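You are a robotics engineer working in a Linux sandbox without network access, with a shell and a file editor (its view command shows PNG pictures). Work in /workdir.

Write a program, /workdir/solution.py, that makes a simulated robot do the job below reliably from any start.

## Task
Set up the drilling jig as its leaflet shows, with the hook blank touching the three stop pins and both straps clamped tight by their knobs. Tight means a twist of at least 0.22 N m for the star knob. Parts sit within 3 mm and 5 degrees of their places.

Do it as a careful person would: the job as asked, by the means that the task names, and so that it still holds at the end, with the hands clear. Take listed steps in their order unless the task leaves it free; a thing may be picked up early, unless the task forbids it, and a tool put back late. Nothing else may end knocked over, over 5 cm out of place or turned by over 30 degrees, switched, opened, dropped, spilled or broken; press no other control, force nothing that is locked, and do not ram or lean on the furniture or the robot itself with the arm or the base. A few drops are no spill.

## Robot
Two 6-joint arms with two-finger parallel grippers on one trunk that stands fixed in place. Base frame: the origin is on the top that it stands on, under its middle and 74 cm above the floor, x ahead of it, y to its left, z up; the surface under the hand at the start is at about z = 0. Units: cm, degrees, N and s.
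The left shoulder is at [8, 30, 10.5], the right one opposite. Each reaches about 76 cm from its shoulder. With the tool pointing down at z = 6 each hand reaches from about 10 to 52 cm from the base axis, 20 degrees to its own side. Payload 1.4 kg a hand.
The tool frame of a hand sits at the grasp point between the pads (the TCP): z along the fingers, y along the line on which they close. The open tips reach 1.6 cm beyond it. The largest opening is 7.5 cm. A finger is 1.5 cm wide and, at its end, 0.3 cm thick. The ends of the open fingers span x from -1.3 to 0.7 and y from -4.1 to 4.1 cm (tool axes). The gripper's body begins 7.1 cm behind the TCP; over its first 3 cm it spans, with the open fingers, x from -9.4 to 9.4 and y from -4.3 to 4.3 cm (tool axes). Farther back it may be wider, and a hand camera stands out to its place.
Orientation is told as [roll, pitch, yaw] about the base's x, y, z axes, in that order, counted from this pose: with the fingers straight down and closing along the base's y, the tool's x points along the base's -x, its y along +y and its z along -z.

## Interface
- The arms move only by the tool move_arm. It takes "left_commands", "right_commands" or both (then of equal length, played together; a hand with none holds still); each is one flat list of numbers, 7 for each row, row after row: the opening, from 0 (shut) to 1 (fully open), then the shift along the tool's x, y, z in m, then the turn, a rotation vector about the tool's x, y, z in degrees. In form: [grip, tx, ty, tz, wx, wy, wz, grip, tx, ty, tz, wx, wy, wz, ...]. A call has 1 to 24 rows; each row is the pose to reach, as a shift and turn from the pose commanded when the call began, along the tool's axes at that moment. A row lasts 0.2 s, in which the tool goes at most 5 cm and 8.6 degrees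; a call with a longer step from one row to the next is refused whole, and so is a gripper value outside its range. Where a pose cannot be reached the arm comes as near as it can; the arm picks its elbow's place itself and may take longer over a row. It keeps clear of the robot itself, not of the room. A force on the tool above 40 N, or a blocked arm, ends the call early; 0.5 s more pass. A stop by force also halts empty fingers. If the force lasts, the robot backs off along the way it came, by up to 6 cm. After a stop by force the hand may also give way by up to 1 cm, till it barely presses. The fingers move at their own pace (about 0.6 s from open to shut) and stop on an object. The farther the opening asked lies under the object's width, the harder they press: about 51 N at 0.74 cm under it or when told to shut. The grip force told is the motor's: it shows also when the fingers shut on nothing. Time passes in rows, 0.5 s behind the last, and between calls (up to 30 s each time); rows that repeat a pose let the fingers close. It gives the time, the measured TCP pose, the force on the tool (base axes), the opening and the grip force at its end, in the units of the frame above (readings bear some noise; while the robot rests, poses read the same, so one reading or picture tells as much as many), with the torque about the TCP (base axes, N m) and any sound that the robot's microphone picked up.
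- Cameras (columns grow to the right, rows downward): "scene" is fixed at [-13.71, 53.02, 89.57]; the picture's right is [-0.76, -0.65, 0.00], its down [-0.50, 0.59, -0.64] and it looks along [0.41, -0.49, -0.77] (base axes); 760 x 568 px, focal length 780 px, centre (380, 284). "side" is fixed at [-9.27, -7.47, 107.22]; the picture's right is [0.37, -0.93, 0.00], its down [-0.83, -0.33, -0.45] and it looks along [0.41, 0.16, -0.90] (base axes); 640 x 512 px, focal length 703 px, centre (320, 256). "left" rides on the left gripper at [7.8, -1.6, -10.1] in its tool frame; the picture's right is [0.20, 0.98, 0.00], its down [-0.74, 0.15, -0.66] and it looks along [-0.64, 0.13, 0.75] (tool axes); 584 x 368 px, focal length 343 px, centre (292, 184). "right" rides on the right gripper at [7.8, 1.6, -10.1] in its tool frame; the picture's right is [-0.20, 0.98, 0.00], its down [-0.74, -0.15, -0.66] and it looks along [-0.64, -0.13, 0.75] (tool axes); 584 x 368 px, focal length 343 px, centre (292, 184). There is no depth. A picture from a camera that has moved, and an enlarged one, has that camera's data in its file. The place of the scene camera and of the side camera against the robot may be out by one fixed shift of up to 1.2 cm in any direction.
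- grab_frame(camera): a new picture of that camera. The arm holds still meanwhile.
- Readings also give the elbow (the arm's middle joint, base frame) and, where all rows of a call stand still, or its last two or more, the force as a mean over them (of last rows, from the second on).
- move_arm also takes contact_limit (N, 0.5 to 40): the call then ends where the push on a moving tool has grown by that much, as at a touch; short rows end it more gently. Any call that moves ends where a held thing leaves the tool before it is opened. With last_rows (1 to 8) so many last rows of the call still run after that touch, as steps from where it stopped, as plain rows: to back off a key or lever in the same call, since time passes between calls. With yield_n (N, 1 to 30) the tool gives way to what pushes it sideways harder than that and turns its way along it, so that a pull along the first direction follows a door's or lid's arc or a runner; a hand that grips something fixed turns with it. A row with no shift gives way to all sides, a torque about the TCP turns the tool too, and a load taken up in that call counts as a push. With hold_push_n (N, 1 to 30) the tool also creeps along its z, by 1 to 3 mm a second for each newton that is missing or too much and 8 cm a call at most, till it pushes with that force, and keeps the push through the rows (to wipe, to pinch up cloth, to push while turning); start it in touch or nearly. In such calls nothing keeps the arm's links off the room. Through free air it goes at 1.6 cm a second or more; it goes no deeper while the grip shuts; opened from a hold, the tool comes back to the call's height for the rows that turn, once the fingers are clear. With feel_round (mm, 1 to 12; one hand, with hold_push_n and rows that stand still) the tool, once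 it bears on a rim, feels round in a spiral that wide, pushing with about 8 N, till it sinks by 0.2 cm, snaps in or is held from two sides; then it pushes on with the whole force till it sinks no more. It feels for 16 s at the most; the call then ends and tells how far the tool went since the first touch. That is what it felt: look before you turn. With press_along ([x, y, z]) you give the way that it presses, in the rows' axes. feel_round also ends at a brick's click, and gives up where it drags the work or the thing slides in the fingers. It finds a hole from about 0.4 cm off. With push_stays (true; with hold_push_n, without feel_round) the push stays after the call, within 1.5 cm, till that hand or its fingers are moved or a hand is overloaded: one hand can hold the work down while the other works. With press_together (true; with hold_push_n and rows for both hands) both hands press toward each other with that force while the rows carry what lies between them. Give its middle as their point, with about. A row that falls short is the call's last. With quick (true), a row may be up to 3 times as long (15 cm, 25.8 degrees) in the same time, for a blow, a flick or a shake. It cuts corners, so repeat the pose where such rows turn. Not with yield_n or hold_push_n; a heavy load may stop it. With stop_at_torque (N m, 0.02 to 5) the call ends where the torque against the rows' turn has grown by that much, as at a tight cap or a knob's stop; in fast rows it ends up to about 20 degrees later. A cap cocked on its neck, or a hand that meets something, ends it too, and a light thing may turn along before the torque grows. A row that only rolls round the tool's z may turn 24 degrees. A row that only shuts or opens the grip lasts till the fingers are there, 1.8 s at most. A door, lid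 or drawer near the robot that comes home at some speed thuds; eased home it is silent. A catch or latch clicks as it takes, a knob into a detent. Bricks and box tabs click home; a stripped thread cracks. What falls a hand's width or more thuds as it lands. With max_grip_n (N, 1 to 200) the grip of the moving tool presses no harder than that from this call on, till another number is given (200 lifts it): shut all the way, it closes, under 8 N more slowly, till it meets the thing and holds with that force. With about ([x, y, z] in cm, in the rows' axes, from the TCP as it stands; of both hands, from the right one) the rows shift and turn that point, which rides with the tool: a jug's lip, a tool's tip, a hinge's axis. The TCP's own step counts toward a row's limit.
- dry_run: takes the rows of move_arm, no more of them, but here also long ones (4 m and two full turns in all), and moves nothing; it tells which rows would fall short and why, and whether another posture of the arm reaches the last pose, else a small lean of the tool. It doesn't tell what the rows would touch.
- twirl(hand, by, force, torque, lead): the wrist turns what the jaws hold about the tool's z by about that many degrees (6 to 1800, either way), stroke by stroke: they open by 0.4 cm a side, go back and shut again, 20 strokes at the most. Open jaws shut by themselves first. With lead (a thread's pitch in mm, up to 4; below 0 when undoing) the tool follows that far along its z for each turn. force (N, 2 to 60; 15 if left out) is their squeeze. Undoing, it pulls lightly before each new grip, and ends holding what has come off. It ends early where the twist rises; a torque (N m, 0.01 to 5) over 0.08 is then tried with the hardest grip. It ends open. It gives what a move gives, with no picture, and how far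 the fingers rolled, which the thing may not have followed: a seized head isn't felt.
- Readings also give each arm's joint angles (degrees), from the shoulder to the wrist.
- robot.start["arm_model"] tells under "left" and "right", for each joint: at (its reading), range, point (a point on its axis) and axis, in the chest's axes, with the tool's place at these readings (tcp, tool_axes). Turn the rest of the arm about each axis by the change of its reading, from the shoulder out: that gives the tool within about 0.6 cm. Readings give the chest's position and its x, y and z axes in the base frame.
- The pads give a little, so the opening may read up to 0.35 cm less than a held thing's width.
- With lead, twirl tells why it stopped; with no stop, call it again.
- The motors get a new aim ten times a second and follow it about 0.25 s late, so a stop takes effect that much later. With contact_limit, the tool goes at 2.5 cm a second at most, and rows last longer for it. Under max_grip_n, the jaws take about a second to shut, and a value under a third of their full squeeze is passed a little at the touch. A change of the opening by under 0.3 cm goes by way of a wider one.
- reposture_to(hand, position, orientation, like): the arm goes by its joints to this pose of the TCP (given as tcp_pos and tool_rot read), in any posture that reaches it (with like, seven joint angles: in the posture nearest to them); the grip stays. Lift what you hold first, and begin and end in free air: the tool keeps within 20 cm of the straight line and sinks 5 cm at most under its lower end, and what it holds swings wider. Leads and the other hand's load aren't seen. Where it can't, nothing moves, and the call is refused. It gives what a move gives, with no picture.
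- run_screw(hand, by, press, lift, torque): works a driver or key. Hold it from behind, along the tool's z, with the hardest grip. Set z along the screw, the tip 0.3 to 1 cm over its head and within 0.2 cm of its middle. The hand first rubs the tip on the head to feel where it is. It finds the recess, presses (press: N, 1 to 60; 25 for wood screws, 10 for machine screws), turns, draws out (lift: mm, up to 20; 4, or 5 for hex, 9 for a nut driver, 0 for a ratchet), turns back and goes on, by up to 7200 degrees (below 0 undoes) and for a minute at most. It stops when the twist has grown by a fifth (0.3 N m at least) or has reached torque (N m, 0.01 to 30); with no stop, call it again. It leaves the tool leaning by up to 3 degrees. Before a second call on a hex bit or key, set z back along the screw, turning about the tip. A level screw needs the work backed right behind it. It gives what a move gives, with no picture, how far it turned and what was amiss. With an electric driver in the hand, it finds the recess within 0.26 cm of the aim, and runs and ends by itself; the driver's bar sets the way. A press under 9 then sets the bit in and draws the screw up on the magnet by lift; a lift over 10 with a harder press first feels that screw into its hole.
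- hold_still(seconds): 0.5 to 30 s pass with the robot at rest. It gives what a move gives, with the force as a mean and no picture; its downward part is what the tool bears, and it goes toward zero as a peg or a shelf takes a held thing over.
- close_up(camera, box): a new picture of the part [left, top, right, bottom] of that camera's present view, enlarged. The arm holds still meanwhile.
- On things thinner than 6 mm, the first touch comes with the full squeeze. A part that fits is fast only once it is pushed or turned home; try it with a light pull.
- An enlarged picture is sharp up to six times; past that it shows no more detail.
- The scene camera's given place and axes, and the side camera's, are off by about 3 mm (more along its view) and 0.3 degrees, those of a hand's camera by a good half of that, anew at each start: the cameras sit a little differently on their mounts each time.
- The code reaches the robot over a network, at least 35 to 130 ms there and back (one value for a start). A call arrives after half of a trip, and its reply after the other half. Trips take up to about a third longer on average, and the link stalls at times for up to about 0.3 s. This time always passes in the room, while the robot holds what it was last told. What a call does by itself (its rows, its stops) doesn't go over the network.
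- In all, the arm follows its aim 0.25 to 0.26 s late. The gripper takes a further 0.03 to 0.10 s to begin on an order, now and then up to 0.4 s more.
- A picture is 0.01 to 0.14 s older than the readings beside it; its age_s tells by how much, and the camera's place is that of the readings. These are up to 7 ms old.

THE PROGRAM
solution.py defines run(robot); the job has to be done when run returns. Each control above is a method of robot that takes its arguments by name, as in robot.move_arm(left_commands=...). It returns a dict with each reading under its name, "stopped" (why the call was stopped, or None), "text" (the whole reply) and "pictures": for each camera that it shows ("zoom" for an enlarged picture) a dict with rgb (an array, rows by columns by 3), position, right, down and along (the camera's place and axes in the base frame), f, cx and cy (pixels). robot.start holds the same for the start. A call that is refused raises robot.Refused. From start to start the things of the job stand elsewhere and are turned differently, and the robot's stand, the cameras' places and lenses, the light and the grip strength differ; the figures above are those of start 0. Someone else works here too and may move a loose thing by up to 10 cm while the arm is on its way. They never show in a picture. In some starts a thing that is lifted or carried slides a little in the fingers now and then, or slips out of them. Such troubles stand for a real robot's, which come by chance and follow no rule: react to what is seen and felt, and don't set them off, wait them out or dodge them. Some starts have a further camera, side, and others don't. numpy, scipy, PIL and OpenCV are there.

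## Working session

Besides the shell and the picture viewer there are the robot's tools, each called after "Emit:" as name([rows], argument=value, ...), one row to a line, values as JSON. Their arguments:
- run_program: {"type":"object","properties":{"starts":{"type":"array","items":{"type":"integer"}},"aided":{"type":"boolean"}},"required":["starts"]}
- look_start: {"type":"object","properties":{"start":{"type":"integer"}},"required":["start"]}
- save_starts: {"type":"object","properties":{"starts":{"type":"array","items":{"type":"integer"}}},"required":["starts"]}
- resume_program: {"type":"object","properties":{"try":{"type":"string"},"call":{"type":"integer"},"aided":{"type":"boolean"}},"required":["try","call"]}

Start 0 reads:
t: 0.0
left_tcp_pos: [39.67, 29.58, 11.52]
left_tool_rot: [-0.4, 1.0, 0.1]
left_wrist_force: [0.1, 0.1, -0.4]
left_wrist_torque: [-0.02, 0.0, 0.01]
left_grip_width: 7.49
left_finger_force: 0.2
left_joint angles: [0.4, 25.3, 0.0, 75.9, 79.8, 89.5, 0.5]
left_elbow: [19.33, 29.63, 34.17]
right_tcp_pos: [39.78, -29.55, 12.03]
right_tool_rot: [0.4, 1.5, 0.0]
right_wrist_force: [-1.3, 0.8, -0.7]
right_wrist_torque: [0.02, 0.0, -0.01]
right_grip_width: 7.51
right_finger_force: 0.1
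right_joint angles: [0.5, 26.2, 0.0, 73.6, 81.7, 89.6, 0.5]
right_elbow: [19.92, -29.93, 34.16]
chest position: [0.0, 0.02, 10.51]
chest axes: [[1.0, 0.0, 0.0], [0.0, 1.0, 0.0], [0.0, 0.0, 1.0]]
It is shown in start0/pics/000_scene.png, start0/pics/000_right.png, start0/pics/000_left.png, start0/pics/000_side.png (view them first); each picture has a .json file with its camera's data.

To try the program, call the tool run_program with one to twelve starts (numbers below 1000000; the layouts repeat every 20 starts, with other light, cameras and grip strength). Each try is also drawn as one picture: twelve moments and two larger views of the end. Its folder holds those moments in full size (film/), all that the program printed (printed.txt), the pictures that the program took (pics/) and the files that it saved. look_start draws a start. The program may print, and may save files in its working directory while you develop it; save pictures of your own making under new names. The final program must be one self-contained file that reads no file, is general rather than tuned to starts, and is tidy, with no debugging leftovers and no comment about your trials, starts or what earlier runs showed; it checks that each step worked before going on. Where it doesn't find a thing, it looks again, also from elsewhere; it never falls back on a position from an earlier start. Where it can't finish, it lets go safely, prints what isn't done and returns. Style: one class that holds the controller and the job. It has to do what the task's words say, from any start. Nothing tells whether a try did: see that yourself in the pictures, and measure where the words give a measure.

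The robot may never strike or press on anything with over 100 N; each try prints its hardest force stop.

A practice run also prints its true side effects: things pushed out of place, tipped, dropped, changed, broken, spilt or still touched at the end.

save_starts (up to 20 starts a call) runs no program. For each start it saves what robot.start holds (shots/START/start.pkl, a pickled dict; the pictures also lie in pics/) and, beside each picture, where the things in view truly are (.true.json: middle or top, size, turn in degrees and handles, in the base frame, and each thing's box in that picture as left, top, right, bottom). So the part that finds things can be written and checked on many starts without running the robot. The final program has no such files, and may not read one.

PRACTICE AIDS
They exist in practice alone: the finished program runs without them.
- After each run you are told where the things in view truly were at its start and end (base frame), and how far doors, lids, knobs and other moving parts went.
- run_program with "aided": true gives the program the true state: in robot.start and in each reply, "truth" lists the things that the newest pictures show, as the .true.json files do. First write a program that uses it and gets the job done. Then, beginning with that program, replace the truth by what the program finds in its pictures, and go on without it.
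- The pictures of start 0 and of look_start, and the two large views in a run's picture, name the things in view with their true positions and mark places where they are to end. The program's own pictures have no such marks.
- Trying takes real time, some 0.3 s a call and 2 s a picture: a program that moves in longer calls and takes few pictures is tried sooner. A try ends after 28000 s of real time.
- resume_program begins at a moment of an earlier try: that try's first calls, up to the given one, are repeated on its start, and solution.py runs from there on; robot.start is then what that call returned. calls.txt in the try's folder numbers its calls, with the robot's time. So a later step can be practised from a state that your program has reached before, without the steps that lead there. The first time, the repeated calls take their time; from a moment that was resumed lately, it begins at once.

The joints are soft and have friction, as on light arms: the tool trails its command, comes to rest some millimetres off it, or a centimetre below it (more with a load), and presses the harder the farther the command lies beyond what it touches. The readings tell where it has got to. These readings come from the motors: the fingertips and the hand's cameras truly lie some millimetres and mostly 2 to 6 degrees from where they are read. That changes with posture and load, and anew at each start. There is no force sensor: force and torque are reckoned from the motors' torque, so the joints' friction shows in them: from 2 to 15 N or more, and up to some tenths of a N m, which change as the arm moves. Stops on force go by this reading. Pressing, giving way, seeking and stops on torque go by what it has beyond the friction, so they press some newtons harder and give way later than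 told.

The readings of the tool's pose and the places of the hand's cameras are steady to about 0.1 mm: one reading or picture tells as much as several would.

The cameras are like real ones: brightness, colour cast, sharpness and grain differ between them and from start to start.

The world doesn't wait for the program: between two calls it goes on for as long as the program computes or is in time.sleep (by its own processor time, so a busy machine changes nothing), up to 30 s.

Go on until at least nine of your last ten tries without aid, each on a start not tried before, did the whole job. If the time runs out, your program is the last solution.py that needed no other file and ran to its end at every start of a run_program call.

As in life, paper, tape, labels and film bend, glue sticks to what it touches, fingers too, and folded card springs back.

```bash
cd /workdir; ls -laR . | head -60; nproc; python3 -c "import numpy, scipy, cv2, PIL; print(numpy.__version__, scipy.__version__, cv2.__version__, PIL.__version__)"; python3 --version
```

```text
.:
total 16
drwxr-xr-x  4 agent agent 4096 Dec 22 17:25 .
drwxr-xr-x 22 root  root  4096 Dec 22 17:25 ..
drwxr-xr-x  2 agent agent 4096 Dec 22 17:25 pics
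drwxr-xr-x  3 agent agent 4096 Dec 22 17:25 start0

./pics:
total 8
drwxr-xr-x 2 agent agent 4096 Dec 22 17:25 .
drwxr-xr-x 4 agent agent 4096 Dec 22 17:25 ..

./start0:
total 12
drwxr-xr-x 3 agent agent 4096 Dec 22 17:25 .
drwxr-xr-x 4 agent agent 4096 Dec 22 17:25 ..
drwxr-xr-x 2 agent agent 4096 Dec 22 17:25 pics

./start0/pics:
total 1520
drwxr-xr-x 2 agent agent   4096 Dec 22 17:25 .
drwxr-xr-x 3 agent agent   4096 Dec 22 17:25 ..
-rw-r--r-- 1 agent agent    195 Jan  1  1970 000_left.json
-rw-r--r-- 1 agent agent 236482 Jan  1  1970 000_left.png
-rw-r--r-- 1 agent agent    196 Jan  1  1970 000_right.json
-rw-r--r-- 1 agent agent 256007 Jan  1  1970 000_right.png
-rw-r--r-- 1 agent agent    196 Jan  1  1970 000_scene.json
-rw-r--r-- 1 agent agent 570945 Jan  1  1970 000_scene.png
-rw-r--r-- 1 agent agent    194 Jan  1  1970 000_side.json
-rw-r--r-- 1 agent agent 460470 Jan  1  1970 000_side.png
2
2.3.5 1.16.1 4.12.0 12.3.0
Python 3.13.15
```

View /workdir/start0/pics/000_scene.png

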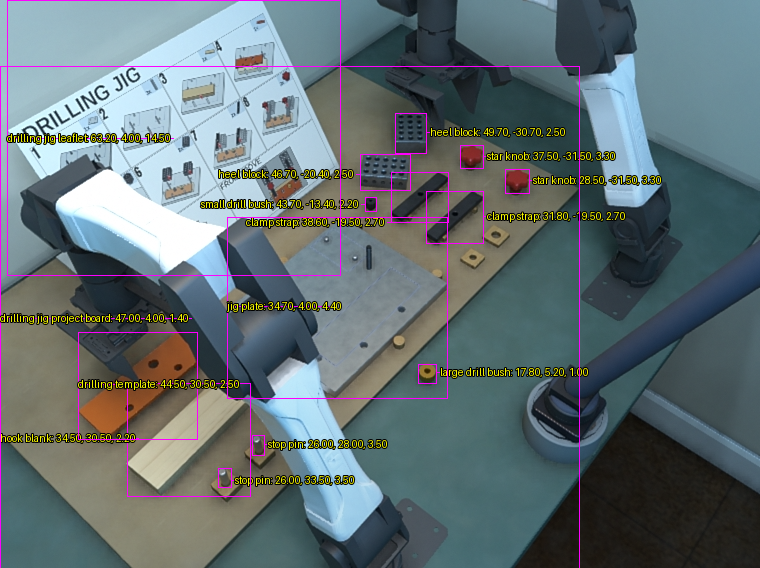

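View /workdir/start0/pics/000_side.png

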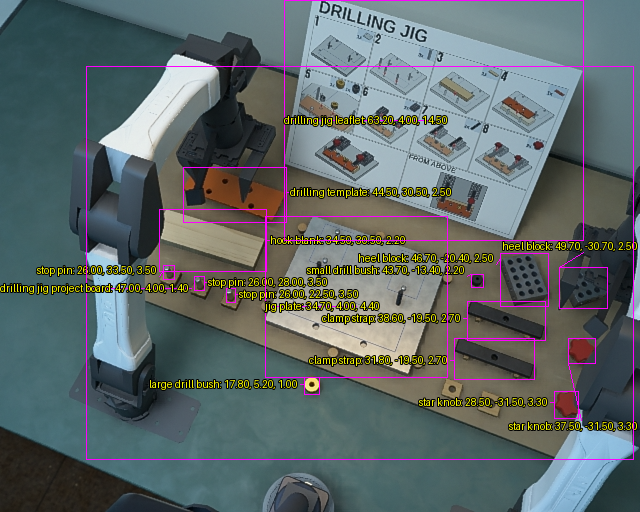

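View /workdir/start0/pics/000_left.png

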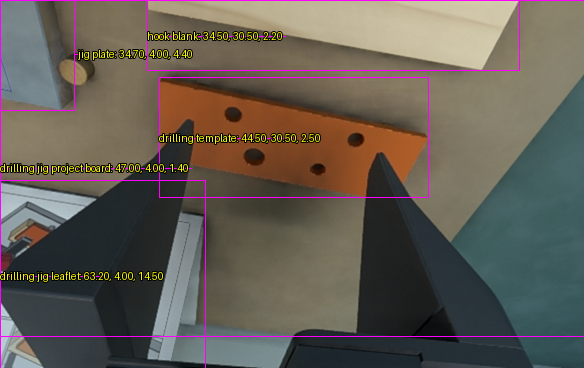

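View /workdir/start0/pics/000_right.png

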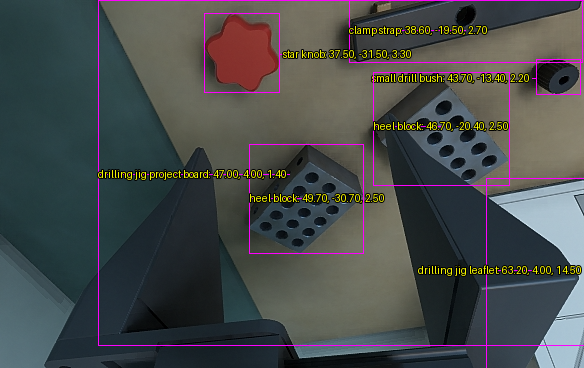

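Emit:
save_starts(starts=[0,1,2,3,4,5,6,7,8,9,10,11,12,13,14,15,16,17,18,19])

```text
shots/0: start.pkl, pics/000_scene.true.json, pics/000_right.true.json, pics/000_left.true.json, pics/000_side.true.json
shots/1: start.pkl, pics/000_scene.true.json, pics/000_right.true.json, pics/000_left.true.json, pics/000_side.true.json
shots/2: start.pkl, pics/000_scene.true.json, pics/000_right.true.json, pics/000_left.true.json, pics/000_side.true.json
shots/3: start.pkl, pics/000_scene.true.json, pics/000_right.true.json, pics/000_left.true.json, pics/000_side.true.json
shots/4: start.pkl, pics/000_scene.true.json, pics/000_right.true.json, pics/000_left.true.json, pics/000_side.true.json
shots/5: start.pkl, pics/000_scene.true.json, pics/000_right.true.json, pics/000_left.true.json, pics/000_side.true.json
shots/6: start.pkl, pics/000_scene.true.json, pics/000_right.true.json, pics/000_left.true.json, pics/000_side.true.json
shots/7: start.pkl, pics/000_scene.true.json, pics/000_right.true.json, pics/000_left.true.json, pics/000_side.true.json
shots/8: start.pkl, pics/000_scene.true.json, pics/000_right.true.json, pics/000_left.true.json, pics/000_side.true.json
shots/9: start.pkl, pics/000_scene.true.json, pics/000_right.true.json, pics/000_left.true.json, pics/000_side.true.json
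shots/10: start.pkl, pics/000_scene.true.json, pics/000_right.true.json, pics/000_left.true.json, pics/000_side.true.json
shots/11: start.pkl, pics/000_scene.true.json, pics/000_right.true.json, pics/000_left.true.json, pics/000_side.true.json
shots/12: start.pkl, pics/000_scene.true.json, pics/000_right.true.json, pics/000_left.true.json, pics/000_side.true.json
shots/13: start.pkl, pics/000_scene.true.json, pics/000_right.true.json, pics/000_left.true.json, pics/000_side.true.json
shots/14: start.pkl, pics/000_scene.true.json, pics/000_right.true.json, pics/000_left.true.json, pics/000_side.true.json
shots/15: start.pkl, pics/000_scene.true.json, pics/000_right.true.json, pics/000_left.true.json, pics/000_side.true.json
shots/16: start.pkl, pics/000_scene.true.json, pics/000_right.true.json, pics/000_left.true.json, pics/000_side.true.json
shots/17: start.pkl, pics/000_scene.true.json, pics/000_right.true.json, pics/000_left.true.json, pics/000_side.true.json
shots/18: start.pkl, pics/000_scene.true.json, pics/000_right.true.json, pics/000_left.true.json, pics/000_side.true.json
shots/19: start.pkl, pics/000_scene.true.json, pics/000_right.true.json, pics/000_left.true.json, pics/000_side.true.json
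```

```bash
cd /workdir; cat start0/pics/*.json; ls -R . | head -80
```

```text
{"position": [32.06, 28.03, 21.8], "right": [-0.2033, 0.9791, -0.0034], "down": [0.7509, 0.1582, 0.6411], "along": [0.6283, 0.1278, -0.7674], "f": 343.4, "cx": 292.0, "cy": 184.0, "age_s": 0.031}{"position": [32.24, -28.13, 22.33], "right": [0.2037, 0.979, 0.0023], "down": [0.7559, -0.1588, 0.6352], "along": [0.6222, -0.1276, -0.7723], "f": 343.4, "cx": 292.0, "cy": 184.0, "age_s": 0.044}{"position": [-13.71, 53.02, 89.57], "right": [-0.7632, -0.6461, 0.0], "down": [-0.4987, 0.5891, -0.6358], "along": [0.4108, -0.4853, -0.7719], "f": 780.3, "cx": 380.0, "cy": 284.0, "age_s": 0.11}{"position": [-9.27, -7.47, 107.22], "right": [0.3664, -0.9305, 0.0], "down": [-0.8333, -0.3281, -0.445], "along": [0.4141, 0.163, -0.8955], "f": 703.4, "cx": 320.0, "cy": 256.0, "age_s": 0.088}.:
pics
shots
start0

./pics:

./shots:
0
1
10
11
12
13
14
15
16
17
18
19
2
3
4
5
6
7
8
9

./shots/0:
pics
start.pkl

./shots/0/pics:
000_left.json
000_left.png
000_left.true.json
000_right.json
000_right.png
000_right.true.json
000_scene.json
000_scene.png
000_scene.true.json
000_side.json
000_side.png
000_side.true.json

./shots/1:
pics
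start.pkl

./shots/1/pics:
000_left.json
000_left.png
000_left.true.json
000_right.json
000_right.png
000_right.true.json
000_scene.json
000_scene.png
000_scene.true.json
000_side.json
000_side.png
000_side.true.json

./shots/10:
pics
start.pkl

./shots/10/pics:
000_left.json
000_left.png
000_left.true.json
000_right.json
000_right.png
000_right.true.json
000_scene.json
000_scene.png
000_scene.true.json
000_side.json
```

```bash
cd /workdir; cat shots/0/pics/000_side.true.json | python3 -m json.tool --compact; python3 -c "
import pickle
s=pickle.load(open('shots/0/start.pkl','rb'))
for k,v in s.items():
    if k=='pictures':
        for c,p in v.items(): print(c,{kk:(vv.shape if kk=='rgb' else vv) for kk,vv in p.items()})
    else: print(k,repr(v))
"
```

```text
{"time_s":0.0,"things":[{"name":"stop pin","centre":[26.0,22.5,3.5],"size":[1.0,1.0,4.5],"yaw":-90.0,"tilt":0,"foot_top_z":[1.2,5.7],"box":[226,288,235,302]},{"name":"stop pin","centre":[26.0,28.0,3.5],"size":[1.0,1.0,4.5],"yaw":-90.0,"tilt":0,"foot_top_z":[1.2,5.7],"box":[194,276,204,290]},{"name":"stop pin","centre":[26.0,33.5,3.5],"size":[1.0,1.0,4.5],"yaw":-90.0,"tilt":0,"foot_top_z":[1.2,5.7],"box":[163,265,174,279]},{"name":"hook blank","centre":[34.5,30.5,2.2],"size":[18.0,5.5,1.9],"yaw":-87.0,"tilt":0,"foot_top_z":[1.2,3.1],"box":[159,209,266,271]},{"name":"drilling template","centre":[44.5,30.5,2.5],"size":[17.0,5.8,0.6],"yaw":-90.0,"tilt":0,"foot_top_z":[2.2,2.8],"box":[183,167,286,222]},{"name":"small drill bush","centre":[43.7,-13.4,2.2],"size":[1.8,1.8,1.9],"yaw":-9.0,"tilt":0,"foot_top_z":[1.2,3.1],"box":[471,274,483,287]},{"name":"large drill bush","centre":[17.8,5.2,1.0],"size":[2.3,2.3,1.9],"yaw":-83.0,"tilt":0,"foot_top_z":[0.0,1.9],"box":[304,377,319,394]},{"name":"heel block","centre":[46.7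,-20.4,2.5],"size":[5.1,7.6,2.5],"yaw":-56.0,"tilt":0,"foot_top_z":[1.2,3.7],"box":[500,253,548,306]},{"name":"clamp strap","centre":[31.8,-19.5,2.7],"size":[2.2,12.0,1.0],"yaw":0.0,"tilt":0,"foot_top_z":[2.2,3.2],"box":[454,338,534,379]},{"name":"heel block","centre":[49.7,-30.7,2.5],"size":[5.1,7.6,2.5],"yaw":-140.0,"tilt":0,"foot_top_z":[1.2,3.7],"box":[559,267,607,308]},{"name":"clamp strap","centre":[38.6,-19.5,2.7],"size":[2.2,12.0,1.0],"yaw":0.0,"tilt":0,"foot_top_z":[2.2,3.2],"box":[467,301,545,340]},{"name":"star knob","centre":[28.5,-31.5,3.3],"size":[3.8,3.8,2.5],"yaw":-90.0,"tilt":0,"foot_top_z":[2.0,4.5],"box":[554,391,578,418]},{"name":"star knob","centre":[37.5,-31.5,3.3],"size":[3.8,3.8,2.5],"yaw":-90.0,"tilt":0,"foot_top_z":[2.0,4.5],"box":[568,338,595,363]},{"name":"jig plate","centre":[34.7,4.0,4.4],"size":[24.0,20.5,6.3],"yaw":-90.0,"tilt":0,"foot_top_z":[1.2,7.5],"box":[265,216,447,377]},{"name":"drilling jig project board","centre":[47.0,4.0,1.4],"size":[86.0,52.0,2.7],"yaw":-90.0,"tilt":0,"foot_top_z":[0.0,2.7],"box":[86,66,633,459]},{"name":"drilling jig leaflet","centre":[63.2,4.0,14.5],"size":[42.0,19.3,26.5],"yaw":-90.0,"tilt":0,"foot_top_z":[1.2,27.7],"box":[284,0,583,240]}]}
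stopped None
text 't: 0.0\nleft_tcp_pos: [39.67, 29.58, 11.52]\nleft_tool_rot: [-0.4, 1.0, 0.1]\nleft_wrist_force: [0.1, 0.1, -0.4]\nleft_wrist_torque: [-0.02, 0.0, 0.01]\nleft_grip_width: 7.49\nleft_finger_force: 0.2\nleft_joint angles: [0.4, 25.3, 0.0, 75.9, 79.8, 89.5, 0.5]\nleft_elbow: [19.33, 29.63, 34.17]\nright_tcp_pos: [39.78, -29.55, 12.03]\nright_tool_rot: [0.4, 1.5, 0.0]\nright_wrist_force: [-1.3, 0.8, -0.7]\nright_wrist_torque: [0.02, 0.0, -0.01]\nright_grip_width: 7.51\nright_finger_force: 0.1\nright_joint angles: [0.5, 26.2, 0.0, 73.6, 81.7, 89.6, 0.5]\nright_elbow: [19.92, -29.93, 34.16]\nchest position: [0.0, 0.02, 10.51]\nchest axes: [[1.0, 0.0, 0.0], [0.0, 1.0, 0.0], [0.0, 0.0, 1.0]]'
t 0.0
left_tcp_pos [39.67, 29.58, 11.52]
left_tool_rot [-0.4, 1.0, 0.1]
left_wrist_force [0.1, 0.1, -0.4]
left_wrist_torque [-0.02, 0.0, 0.01]
left_grip_width 7.49
left_finger_force 0.2
left_joint angles [0.4, 25.3, 0.0, 75.9, 79.8, 89.5, 0.5]
left_elbow [19.33, 29.63, 34.17]
right_tcp_pos [39.78, -29.55, 12.03]
right_tool_rot [0.4, 1.5, 0.0]
right_wrist_force [-1.3, 0.8, -0.7]
right_wrist_torque [0.02, 0.0, -0.01]
right_grip_width 7.51
right_finger_force 0.1
right_joint angles [0.5, 26.2, 0.0, 73.6, 81.7, 89.6, 0.5]
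right_elbow [19.92, -29.93, 34.16]
chest position [0.0, 0.02, 10.51]
chest axes [[1.0, 0.0, 0.0], [0.0, 1.0, 0.0], [0.0, 0.0, 1.0]]
scene {'position': array([-13.71,  53.02,  89.57]), 'right': array([-0.7632, -0.6461,  0.    ]), 'down': array([-0.4987,  0.5891, -0.6358]), 'along': array([ 0.4108, -0.4853, -0.7719]), 'f': 780.3, 'cx': 380.0, 'cy': 284.0, 'age_s': 0.11, 'rgb': (568, 760, 3)}
right {'position': array([ 32.24, -28.13,  22.33]), 'right': array([0.2037, 0.979 , 0.0023]), 'down': array([ 0.7559, -0.1588,  0.6352]), 'along': array([ 0.6222, -0.1276, -0.7723]), 'f': 343.4, 'cx': 292.0, 'cy': 184.0, 'age_s': 0.044, 'rgb': (368, 584, 3)}
left {'position': array([32.06, 28.03, 21.8 ]), 'right': array([-0.2033,  0.9791, -0.0034]), 'down': array([0.7509, 0.1582, 0.6411]), 'along': array([ 0.6283,  0.1278, -0.7674]), 'f': 343.4, 'cx': 292.0, 'cy': 184.0, 'age_s': 0.031, 'rgb': (368, 584, 3)}
side {'position': array([ -9.27,  -7.47, 107.22]), 'right': array([ 0.3664, -0.9305,  0.    ]), 'down': array([-0.8333, -0.3281, -0.445 ]), 'along': array([ 0.4141,  0.163 , -0.8955]), 'f': 703.4, 'cx': 320.0, 'cy': 256.0, 'age_s': 0.088, 'rgb': (512, 640, 3)}
arm_model {'left': {'at': [0.42, 25.33, 0.0, 75.92, 79.78, 89.54, 0.48], 'range': [[-148.0, 173.0], [-88.0, 118.0], [0.0, 0.0], [2.0, 175.0], [-88.0, 88.0], [2.0, 178.0], [-118.0, 118.0]], 'point': [[6.0, 30.0, -4.09], [8.0, 29.98, 0.0], [8.0, 29.98, 0.0], [19.3, 29.9, 23.86], [44.5, 29.72, 24.97], [48.31, 29.69, 17.5], [44.3, 29.69, 14.04]], 'axis': [[0.0, 0.0, -1.0], [0.0073, 1.0, 0.0], [0.0, 0.0, 0.0], [0.0073, 1.0, 0.0], [0.0073, 1.0, 0.0], [0.9998, -0.0073, -0.0181], [0.0182, 0.0078, 0.9998]], 'slides': [False, False, False, False, False, False, False], 'tcp': [39.66, 29.59, 1.02], 'tool_axes': [[-0.9998, -0.0011, 0.0182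], [-0.0013, 1.0, -0.0078], [-0.0182, -0.0078, -0.9998]]}, 'right': {'at': [0.49, 26.18, 0.0, 73.6, 81.71, 89.59, 0.47], 'range': [[-148.0, 173.0], [-88.0, 118.0], [0.0, 0.0], [2.0, 175.0], [-88.0, 88.0], [2.0, 178.0], [-118.0, 118.0]], 'point': [[6.0, -30.0, -4.09], [8.0, -29.98, 0.0], [8.0, -29.98, 0.0], [19.65, -29.88, 23.69], [44.81, -29.67, 25.44], [48.57, -29.64, 17.94], [44.53, -29.65, 14.52]], 'axis': [[0.0, 0.0, 1.0], [-0.0085, 1.0, 0.0], [0.0, 0.0, 0.0], [-0.0085, 1.0, 0.0], [-0.0085, 1.0, 0.0], [-0.9996, -0.0085, 0.026], [-0.0261, 0.007, -0.9996]], 'slides': [False, False, False, False, False, False, False], 'tcp': [39.79, -29.56, 1.54], 'tool_axes': [[-0.9997, -0.0003, 0.0261], [-0.0001, 1.0, 0.007], [-0.0261, 0.007, -0.9996]]}}
```

```bash
cd /workdir; mkdir -p tmp; python3 -c "
from PIL import Image
for b in range(0,20,4):
    W=Image.new('RGB',(1520,1136))
    for i in range(4):
        W.paste(Image.open(f'shots/{b+i}/pics/000_scene.png'),((i%2)*760,(i//2)*568))
    W.save(f'tmp/scene{b}.png')
    W=Image.new('RGB',(1280,1024))
    for i in range(4):
        W.paste(Image.open(f'shots/{b+i}/pics/000_side.png'),((i%2)*640,(i//2)*512))
    W.save(f'tmp/side{b}.png')
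"
```

```text
(no output)
```

View /workdir/tmp/scene0.png

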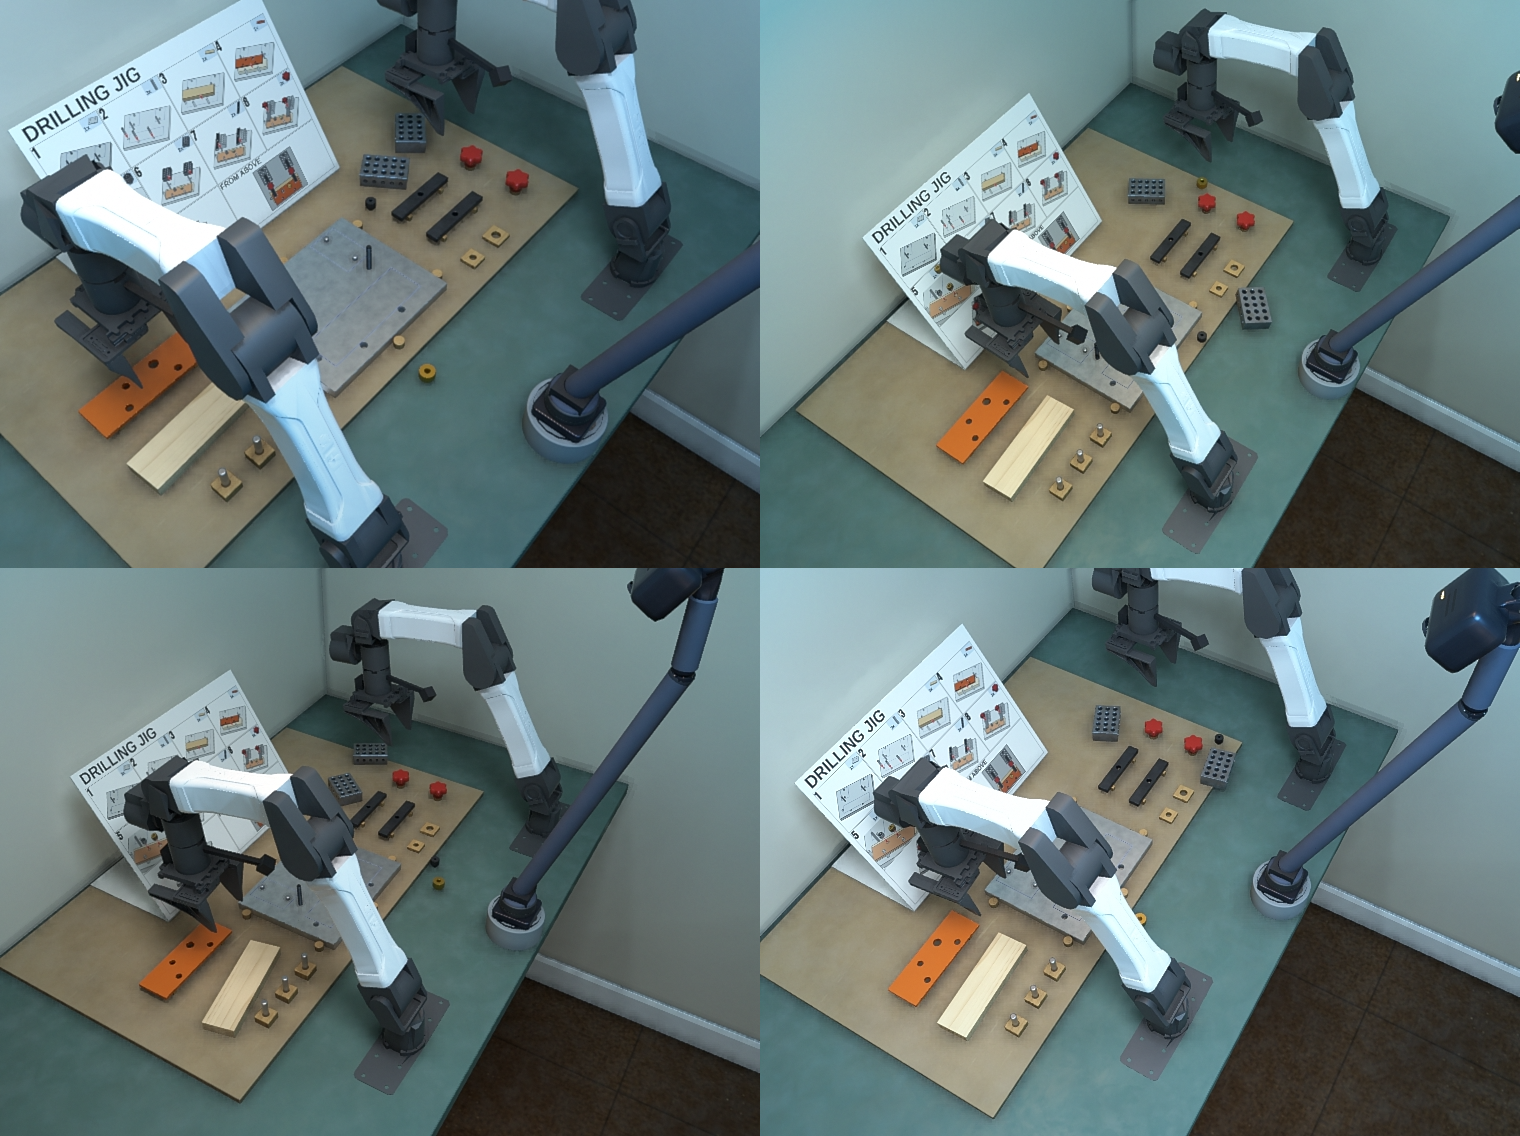

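```bash
cd /workdir; python3 -c "
import json,pickle
for s in range(20):
    st=pickle.load(open(f'shots/{s}/start.pkl','rb'))
    print('==',s,list(st['pictures']),st['left_tcp_pos'],st['right_tcp_pos'],st['pictures']['scene']['position'],st['pictures']['scene']['f'],st['pictures']['side']['position'],st['pictures']['left']['f'],st['pictures']['right']['f'], st['chest position'])
    T={}
    for c in ['scene','side','left','right']:
        for t in json.load(open(f'shots/{s}/pics/000_{c}.true.json'))['things']:
            T[(t['name'],tuple(t['centre']))]=t
    print('; '.join(f\"{k[0].replace('drilling ','').replace('drill ','')} {k[1][0]},{k[1][1]},{k[1][2]} y{t['yaw']:.0f}\" for k,t in sorted(T.items())))
    if s==0: S0={k[0]:t['size'] for k,t in T.items()}
    for k,t in T.items():
        if S0.get(k[0])!=t['size']: print('   SIZE',k[0],t['size'])
"
```

```text
== 0 ['scene', 'right', 'left', 'side'] [39.67, 29.58, 11.52] [39.78, -29.55, 12.03] [-13.71  53.02  89.57] 780.3 [ -9.27  -7.47 107.22] 343.4 343.4 [0.0, 0.02, 10.51]
clamp strap 31.8,-19.5,2.7 y0; clamp strap 38.6,-19.5,2.7 y0; jig leaflet 63.2,4.0,14.5 y-90; jig project board 47.0,4.0,1.4 y-90; template 44.5,30.5,2.5 y-90; heel block 46.7,-20.4,2.5 y-56; heel block 49.7,-30.7,2.5 y-140; hook blank 34.5,30.5,2.2 y-87; jig plate 34.7,4.0,4.4 y-90; large bush 17.8,5.2,1.0 y-83; small bush 43.7,-13.4,2.2 y-9; star knob 28.5,-31.5,3.3 y-90; star knob 37.5,-31.5,3.3 y-90; stop pin 26.0,22.5,3.5 y-90; stop pin 26.0,28.0,3.5 y-90; stop pin 26.0,33.5,3.5 y-90
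== 1 ['scene', 'right', 'left', 'side'] [39.77, 29.59, 11.45] [39.76, -29.57, 12.04] [-12.92  77.3  120.58] 780.3 [  0.98 -15.02 104.78] 343.4 343.4 [-0.01, -0.0, 10.49]
clamp strap 31.8,-9.5,2.7 y0; clamp strap 38.6,-9.5,2.7 y0; jig leaflet 63.2,14.0,14.5 y-90; jig project board 47.0,14.0,1.4 y-90; template 44.5,40.5,2.5 y-90; heel block 17.3,-4.5,1.9 y40; heel block 50.1,-18.4,2.5 y-58; hook blank 34.5,40.5,2.2 y-87; jig plate 34.8,14.0,4.4 y-90; large bush 41.7,-26.8,2.2 y-176; small bush 21.9,6.6,2.2 y155; star knob 28.5,-21.5,3.3 y-90; star knob 37.5,-21.5,3.3 y-90; stop pin 26.0,32.5,3.5 y-90; stop pin 26.0,38.0,3.5 y-90; stop pin 26.0,43.5,3.5 y-90
== 2 ['scene', 'right', 'left', 'side'] [39.7, 29.54, 11.02] [39.81, -29.61, 12.98] [-26.26  95.2  101.65] 780.3 [  1.92  -4.85 113.62] 343.4 343.4 [-0.01, 0.02, 10.51]
clamp strap 31.8,-14.5,2.7 y0; clamp strap 38.6,-14.5,2.7 y0; jig leaflet 63.2,9.0,14.5 y-90; jig project board 47.0,9.0,1.4 y-90; template 44.5,35.5,2.5 y-90; heel block 46.5,-18.1,2.5 y-128; heel block 48.6,-32.5,2.5 y121; hook blank 32.7,35.6,2.2 y102; jig plate 34.7,9.0,4.4 y-90; large bush 16.5,-3.0,1.0 y41; small bush 19.9,-8.2,1.0 y-31; star knob 28.5,-26.5,3.3 y-90; star knob 37.5,-26.5,3.3 y-90; stop pin 26.0,27.5,3.5 y-90; stop pin 26.0,33.0,3.5 y-90; stop pin 26.0,38.5,3.5 y-90
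== 3 ['scene', 'right', 'left', 'side'] [39.76, 29.58, 11.42] [39.77, -29.61, 12.08] [-14.36  73.57 119.61] 780.3 [  8.97 -13.29 104.55] 343.4 343.4 [0.02, 0.02, 10.48]
clamp strap 31.8,-9.5,2.7 y0; clamp strap 38.6,-9.5,2.7 y0; jig leaflet 63.2,14.0,14.5 y-90; jig project board 47.0,14.0,1.4 y-90; template 44.5,40.5,2.5 y-90; heel block 21.8,-19.3,2.5 y12; heel block 47.0,-18.9,2.5 y26; hook blank 34.5,40.5,2.2 y-87; jig plate 34.7,14.0,4.4 y-90; large bush 18.6,17.1,1.0 y168; small bush 25.1,-26.3,2.2 y-167; star knob 28.5,-21.5,3.3 y-90; star knob 37.5,-21.5,3.3 y-90; stop pin 26.0,32.5,3.5 y-90; stop pin 26.0,38.0,3.5 y-90; stop pin 26.0,43.5,3.5 y-90
== 4 ['scene', 'right', 'left', 'side'] [39.53, 29.57, 11.76] [39.56, -29.62, 12.32] [-4.41 65.57 80.91] 624.0 [-44.9  148.92  61.94] 343.4 343.4 [-0.01, 0.01, 10.48]
clamp strap 31.8,-19.5,2.7 y0; clamp strap 38.6,-19.5,2.7 y0; jig leaflet 63.2,4.0,14.5 y-90; jig project board 47.0,4.0,1.4 y-90; template 44.5,30.5,2.5 y-90; heel block 46.5,-21.3,2.5 y170; heel block 57.8,-27.2,2.5 y5; hook blank 33.1,38.6,2.2 y-88; jig plate 34.7,4.0,4.4 y-90; large bush 49.9,-33.5,2.2 y161; small bush 40.2,-36.8,2.2 y49; star knob 28.5,-31.5,3.3 y-90; star knob 37.5,-31.5,3.3 y-90; stop pin 26.0,22.5,3.5 y-90; stop pin 26.0,28.0,3.5 y-90; stop pin 26.0,33.5,3.5 y-90
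== 5 ['scene', 'right', 'left', 'side'] [39.72, 29.62, 11.55] [39.75, -29.63, 12.07] [-2.23 63.97 74.51] 679.4 [ -8.98  -6.21 103.13] 343.4 343.4 [-0.01, 0.01, 10.49]
clamp strap 31.8,-19.5,2.7 y0; clamp strap 38.6,-19.5,2.7 y0; jig leaflet 63.2,4.0,14.5 y-90; jig project board 47.0,4.0,1.4 y-90; template 44.5,30.5,2.5 y-90; heel block 27.0,-41.2,2.1 y-39; heel block 46.1,-21.8,2.5 y128; hook blank 35.8,31.7,2.2 y-83; jig plate 34.7,4.0,4.4 y-90; large bush 25.4,-18.4,2.2 y14; small bush 21.1,4.4,2.2 y-99; star knob 28.5,-31.5,3.3 y-90; star knob 37.5,-31.5,3.3 y-90; stop pin 26.0,22.5,3.5 y-90; stop pin 26.0,28.0,3.5 y-90; stop pin 26.0,33.5,3.5 y-90
== 6 ['scene', 'right', 'left', 'side'] [39.72, 29.59, 12.6] [39.92, -29.58, 12.66] [-19.81  64.29 119.74] 780.3 [ 22.57 -35.7  142.95] 343.4 343.4 [-0.01, -0.01, 10.5]
clamp strap 26.8,-24.5,2.7 y0; clamp strap 33.6,-24.5,2.7 y0; jig leaflet 58.2,-1.0,14.5 y-90; jig project board 42.0,-1.0,1.4 y-90; template 39.5,25.5,2.5 y-90; heel block 43.0,-21.0,2.5 y-94; heel block 46.7,-34.6,2.5 y146; hook blank 28.8,33.6,2.2 y-68; jig plate 29.7,-1.0,4.4 y-90; large bush 31.9,-46.4,1.0 y104; small bush 45.9,-14.4,2.2 y110; star knob 23.5,-36.5,3.3 y-90; star knob 32.5,-36.5,3.3 y-90; stop pin 21.0,17.5,3.5 y-90; stop pin 21.0,23.0,3.5 y-90; stop pin 21.0,28.5,3.5 y-90
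== 7 ['scene', 'right', 'left', 'side'] [39.63, 29.56, 11.59] [39.6, -29.6, 12.18] [-7.55 48.1  96.14] 763.6 [ 40.76  -2.64 112.28] 343.4 343.4 [0.02, -0.01, 10.5]
clamp strap 31.8,-19.5,2.7 y0; clamp strap 38.6,-19.5,2.7 y0; jig leaflet 63.2,4.0,14.5 y-90; jig project board 47.0,4.0,1.4 y-90; template 44.5,30.5,2.5 y-90; heel block 18.3,-20.3,2.0 y24; heel block 48.3,-33.6,2.5 y-176; hook blank 31.8,35.1,2.2 y-91; jig plate 34.7,4.0,4.4 y-90; large bush 18.4,8.4,1.0 y-95; small bush 54.6,-29.6,2.2 y-127; star knob 28.5,-31.5,3.3 y-90; star knob 37.5,-31.5,3.3 y-90; stop pin 26.0,22.5,3.5 y-90; stop pin 26.0,28.0,3.5 y-90; stop pin 26.0,33.5,3.5 y-90
== 8 ['scene', 'right', 'left', 'side'] [39.7, 29.54, 11.53] [39.69, -29.62, 12.03] [-48.76  88.97  79.43] 780.3 [ 47.53  -5.05 106.47] 343.4 343.4 [-0.0, 0.01, 10.49]
clamp strap 31.8,-19.5,2.7 y0; clamp strap 38.6,-19.5,2.7 y0; jig leaflet 63.2,4.0,14.5 y-90; jig project board 47.0,4.0,1.4 y-90; template 44.5,30.5,2.5 y-90; heel block 46.1,-28.4,2.5 y-5; heel block 48.2,-19.7,2.5 y-82; hook blank 33.0,36.3,2.2 y91; jig plate 34.7,4.0,4.4 y-90; large bush 17.5,-5.9,1.0 y-121; small bush 21.4,-35.7,2.2 y134; star knob 28.5,-31.5,3.3 y-90; star knob 37.5,-31.5,3.3 y-90; stop pin 26.0,22.5,3.5 y-90; stop pin 26.0,28.0,3.5 y-90; stop pin 26.0,33.5,3.5 y-90
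== 9 ['scene', 'right', 'left', 'side'] [39.75, 29.57, 11.37] [39.68, -29.6, 12.04] [61.88 58.04 91.36] 580.4 [ -8.1   37.24 139.99] 343.4 343.4 [-0.02, 0.01, 10.5]
clamp strap 31.8,-14.5,2.7 y0; clamp strap 38.6,-14.5,2.7 y0; jig leaflet 63.2,9.0,14.5 y-90; jig project board 47.0,9.0,1.4 y-90; template 44.5,35.5,2.5 y-90; heel block 46.3,-10.4,2.5 y128; heel block 48.6,-26.9,2.5 y45; hook blank 33.1,42.1,2.2 y96; jig plate 34.7,9.0,4.4 y-90; large bush 33.6,-32.1,2.2 y-112; small bush 15.6,-10.2,1.0 y110; star knob 28.5,-26.5,3.3 y-90; star knob 37.5,-26.5,3.3 y-90; stop pin 26.0,27.5,3.5 y-90; stop pin 26.0,33.0,3.5 y-90; stop pin 26.0,38.5,3.5 y-90
== 10 ['scene', 'right', 'left', 'side'] [39.77, 29.5, 11.49] [18.78, -62.84, 11.86] [ 6.32 35.5  99.05] 636.1 [ 32.59 -23.47 116.55] 343.4 343.4 [-0.02, -0.0, 10.49]
clamp strap 31.8,-39.5,2.7 y0; clamp strap 38.6,-39.5,2.7 y0; template 44.5,10.5,2.5 y-90; heel block 47.4,-38.8,2.5 y104; heel block 55.4,-51.0,2.5 y-133; hook blank 36.2,9.7,2.2 y-86; large bush 21.7,-58.8,2.2 y-165; small bush 30.5,-30.9,2.2 y57; star knob 28.5,-51.5,3.3 y-90; star knob 37.5,-51.5,3.3 y-90; stop pin 26.0,2.5,3.5 y-90; stop pin 26.0,8.0,3.5 y-90; stop pin 26.0,13.5,3.5 y-90
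== 11 ['scene', 'right', 'left', 'side'] [39.59, 29.67, 11.56] [39.66, -29.61, 12.14] [-53.71  78.14 149.49] 780.3 [  7.5  -10.78 111.72] 343.4 343.4 [-0.0, -0.0, 10.52]
clamp strap 31.8,-19.5,2.7 y0; clamp strap 38.6,-19.5,2.7 y0; jig leaflet 63.2,4.0,14.5 y-90; jig project board 47.0,4.0,1.4 y-90; template 44.5,30.5,2.5 y-90; heel block 36.0,-41.1,2.0 y99; heel block 51.8,-28.1,2.5 y-178; hook blank 34.2,38.7,2.2 y97; jig plate 34.7,4.0,4.4 y-90; large bush 18.6,7.1,1.0 y131; small bush 19.9,-25.9,1.0 y85; star knob 28.5,-31.5,3.3 y-90; star knob 37.5,-31.5,3.3 y-90; stop pin 26.0,22.5,3.5 y-90; stop pin 26.0,28.0,3.5 y-90; stop pin 26.0,33.5,3.5 y-90
== 12 ['scene', 'right', 'left', 'side'] [39.64, 29.57, 11.81] [39.7, -29.63, 12.08] [-14.06  39.72  92.61] 780.3 [ 32.85 -45.54 139.04] 343.4 343.4 [0.0, 0.02, 10.51]
clamp strap 26.8,-19.5,2.7 y0; clamp strap 33.6,-19.5,2.7 y0; jig leaflet 58.2,4.0,14.5 y-90; jig project board 42.0,4.0,1.4 y-90; template 39.5,30.5,2.5 y-90; heel block 35.7,-38.2,2.5 y-81; heel block 52.1,-29.6,2.5 y44; hook blank 29.5,30.5,2.2 y-87; jig plate 29.7,4.0,4.4 y-90; large bush 18.6,-40.8,1.1 y10; small bush 41.6,-21.0,2.2 y-105; star knob 23.5,-31.5,3.3 y-90; star knob 32.5,-31.5,3.3 y-90; stop pin 21.0,22.5,3.5 y-90; stop pin 21.0,28.0,3.5 y-90; stop pin 21.0,33.5,3.5 y-90
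== 13 ['scene', 'right', 'left', 'side'] [39.73, 29.57, 11.47] [39.74, -29.62, 12.03] [47.84 64.6  79.03] 585.0 [ 11.29   3.12 106.77] 343.4 343.4 [-0.02, 0.0, 10.5]
clamp strap 31.8,-19.5,2.7 y0; clamp strap 38.6,-19.5,2.7 y0; jig leaflet 63.2,4.0,14.5 y-90; jig project board 47.0,4.0,1.4 y-90; template 44.5,30.5,2.5 y-90; heel block 48.1,-14.3,2.5 y87; heel block 56.3,-26.3,2.5 y79; hook blank 34.5,30.5,2.2 y-87; jig plate 34.7,4.0,4.4 y-90; large bush 27.6,-23.0,2.2 y-179; small bush 45.1,-38.5,2.2 y-174; star knob 28.5,-31.5,3.3 y-90; star knob 37.5,-31.5,3.3 y-90; stop pin 26.0,22.5,3.5 y-90; stop pin 26.0,28.0,3.5 y-90; stop pin 26.0,33.5,3.5 y-90
== 14 ['scene', 'right', 'left', 'side'] [39.79, 29.63, 11.64] [39.54, -29.58, 12.21] [-9.03  0.23 61.55] 292.8 [ 44.5   36.4  141.26] 343.4 343.4 [-0.0, 0.0, 10.51]
clamp strap 31.8,-9.5,2.7 y0; clamp strap 38.6,-9.5,2.7 y0; jig leaflet 63.2,14.0,14.5 y-90; jig project board 47.0,14.0,1.4 y-90; template 44.5,40.5,2.5 y-90; heel block 31.4,-31.0,2.1 y147; heel block 56.0,-21.5,2.5 y-40; hook blank 34.5,40.5,2.2 y-87; jig plate 34.7,14.0,4.4 y-90; large bush 41.6,-26.3,2.2 y-145; small bush 45.4,-8.3,2.2 y-179; star knob 28.5,-21.5,3.3 y-90; star knob 37.5,-21.5,3.3 y-90; stop pin 26.0,32.5,3.5 y-90; stop pin 26.0,38.0,3.5 y-90; stop pin 26.0,43.5,3.5 y-90
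== 15 ['scene', 'right', 'left', 'side'] [39.65, 29.58, 11.51] [39.68, -29.6, 12.07] [42.63 54.67 89.28] 558.1 [-13.56   2.79 103.05] 343.4 343.4 [0.0, -0.01, 10.49]
clamp strap 31.8,-19.5,2.7 y0; clamp strap 38.6,-19.5,2.7 y0; jig leaflet 63.2,4.0,14.5 y-90; jig project board 47.0,4.0,1.4 y-90; template 44.5,30.5,2.5 y-90; heel block 45.4,-31.8,2.5 y21; heel block 48.2,-12.4,2.5 y94; hook blank 34.5,30.5,2.2 y-87; jig plate 34.7,4.0,4.4 y-90; large bush 16.4,-17.6,1.0 y149; small bush 32.0,-38.6,2.2 y131; star knob 28.5,-31.5,3.3 y-90; star knob 37.5,-31.5,3.3 y-90; stop pin 26.0,22.5,3.5 y-90; stop pin 26.0,28.0,3.5 y-90; stop pin 26.0,33.5,3.5 y-90
== 16 ['scene', 'right', 'left', 'side'] [39.84, 29.61, 11.38] [39.67, -29.59, 12.08] [ 20.74  75.28 119.5 ] 780.3 [  7.32  -5.9  106.69] 343.4 343.4 [-0.01, -0.01, 10.48]
clamp strap 31.8,-19.5,2.7 y0; clamp strap 38.6,-19.5,2.7 y0; jig leaflet 63.2,4.0,14.5 y-90; jig project board 47.0,4.0,1.4 y-90; template 44.5,30.5,2.5 y-90; heel block 45.2,-36.0,2.5 y100; heel block 55.4,-26.1,2.5 y-57; hook blank 34.5,30.5,2.2 y-87; jig plate 34.7,4.0,4.4 y-90; large bush 49.4,-14.3,2.2 y-67; small bush 51.2,-4.5,2.2 y160; star knob 28.5,-31.5,3.3 y-90; star knob 37.5,-31.5,3.3 y-90; stop pin 26.0,22.5,3.5 y-90; stop pin 26.0,28.0,3.5 y-90; stop pin 26.0,33.5,3.5 y-90
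== 17 ['scene', 'right', 'left', 'side'] [39.62, 29.55, 11.49] [39.81, -29.63, 12.01] [-19.29  64.33  83.13] 740.5 [  5.86 -13.87 108.33] 343.4 343.4 [-0.0, 0.0, 10.5]
clamp strap 31.8,-9.5,2.7 y0; clamp strap 38.6,-9.5,2.7 y0; jig leaflet 63.2,14.0,14.5 y-90; jig project board 47.0,14.0,1.4 y-90; template 44.5,40.5,2.5 y-90; heel block 48.0,-6.0,2.5 y-94; heel block 48.1,-23.9,2.5 y74; hook blank 34.5,40.5,2.2 y-87; jig plate 34.7,14.0,4.4 y-90; large bush 17.4,-10.4,1.0 y-56; small bush 23.3,-19.6,2.2 y65; star knob 28.5,-21.5,3.3 y-90; star knob 37.5,-21.5,3.3 y-90; stop pin 26.0,32.5,3.5 y-90; stop pin 26.0,38.0,3.5 y-90; stop pin 26.0,43.5,3.5 y-90
== 18 ['scene', 'right', 'left', 'side'] [39.66, 29.62, 11.48] [39.69, -29.6, 12.06] [-17.38 -47.16  93.66] 682.1 [ 50.87 -11.64 145.68] 343.4 343.4 [0.0, 0.01, 10.5]
clamp strap 31.8,-29.5,2.7 y0; clamp strap 38.6,-29.5,2.7 y0; jig leaflet 63.2,-6.0,14.5 y-90; jig project board 47.0,-6.0,1.4 y-90; template 44.5,20.5,2.5 y-90; heel block 16.7,-24.0,1.3 y-24; heel block 47.9,-40.3,2.5 y117; hook blank 31.5,27.7,2.2 y-94; jig plate 34.7,-6.0,4.4 y-90; large bush 18.6,-5.2,1.0 y60; small bush 27.4,-46.3,2.2 y40; star knob 28.5,-41.5,3.3 y-90; star knob 37.5,-41.5,3.3 y-90; stop pin 26.0,12.5,3.5 y-90; stop pin 26.0,18.0,3.5 y-90; stop pin 26.0,23.5,3.5 y-90
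== 19 ['scene', 'right', 'left', 'side'] [39.75, 29.55, 12.77] [39.84, -29.71, 12.73] [-17.13  51.    86.72] 727.0 [ -1.3   -5.24 108.5 ] 343.4 343.4 [0.01, 0.01, 10.5]
clamp strap 31.8,-19.5,2.7 y0; clamp strap 38.6,-19.5,2.7 y0; jig leaflet 63.2,4.0,14.5 y-90; jig project board 47.0,4.0,1.4 y-90; template 44.5,30.5,2.5 y-90; heel block 48.9,-30.7,2.5 y162; heel block 49.1,-14.8,2.5 y-4; hook blank 34.5,30.5,2.2 y-87; jig plate 34.7,4.0,4.4 y-90; large bush 21.5,-33.0,2.2 y-83; small bush 22.1,-17.6,2.2 y-143; star knob 28.5,-31.5,3.3 y-90; star knob 37.5,-31.5,3.3 y-90; stop pin 26.0,22.5,3.5 y-90; stop pin 26.0,28.0,3.5 y-90; stop pin 26.0,33.5,3.5 y-90
```

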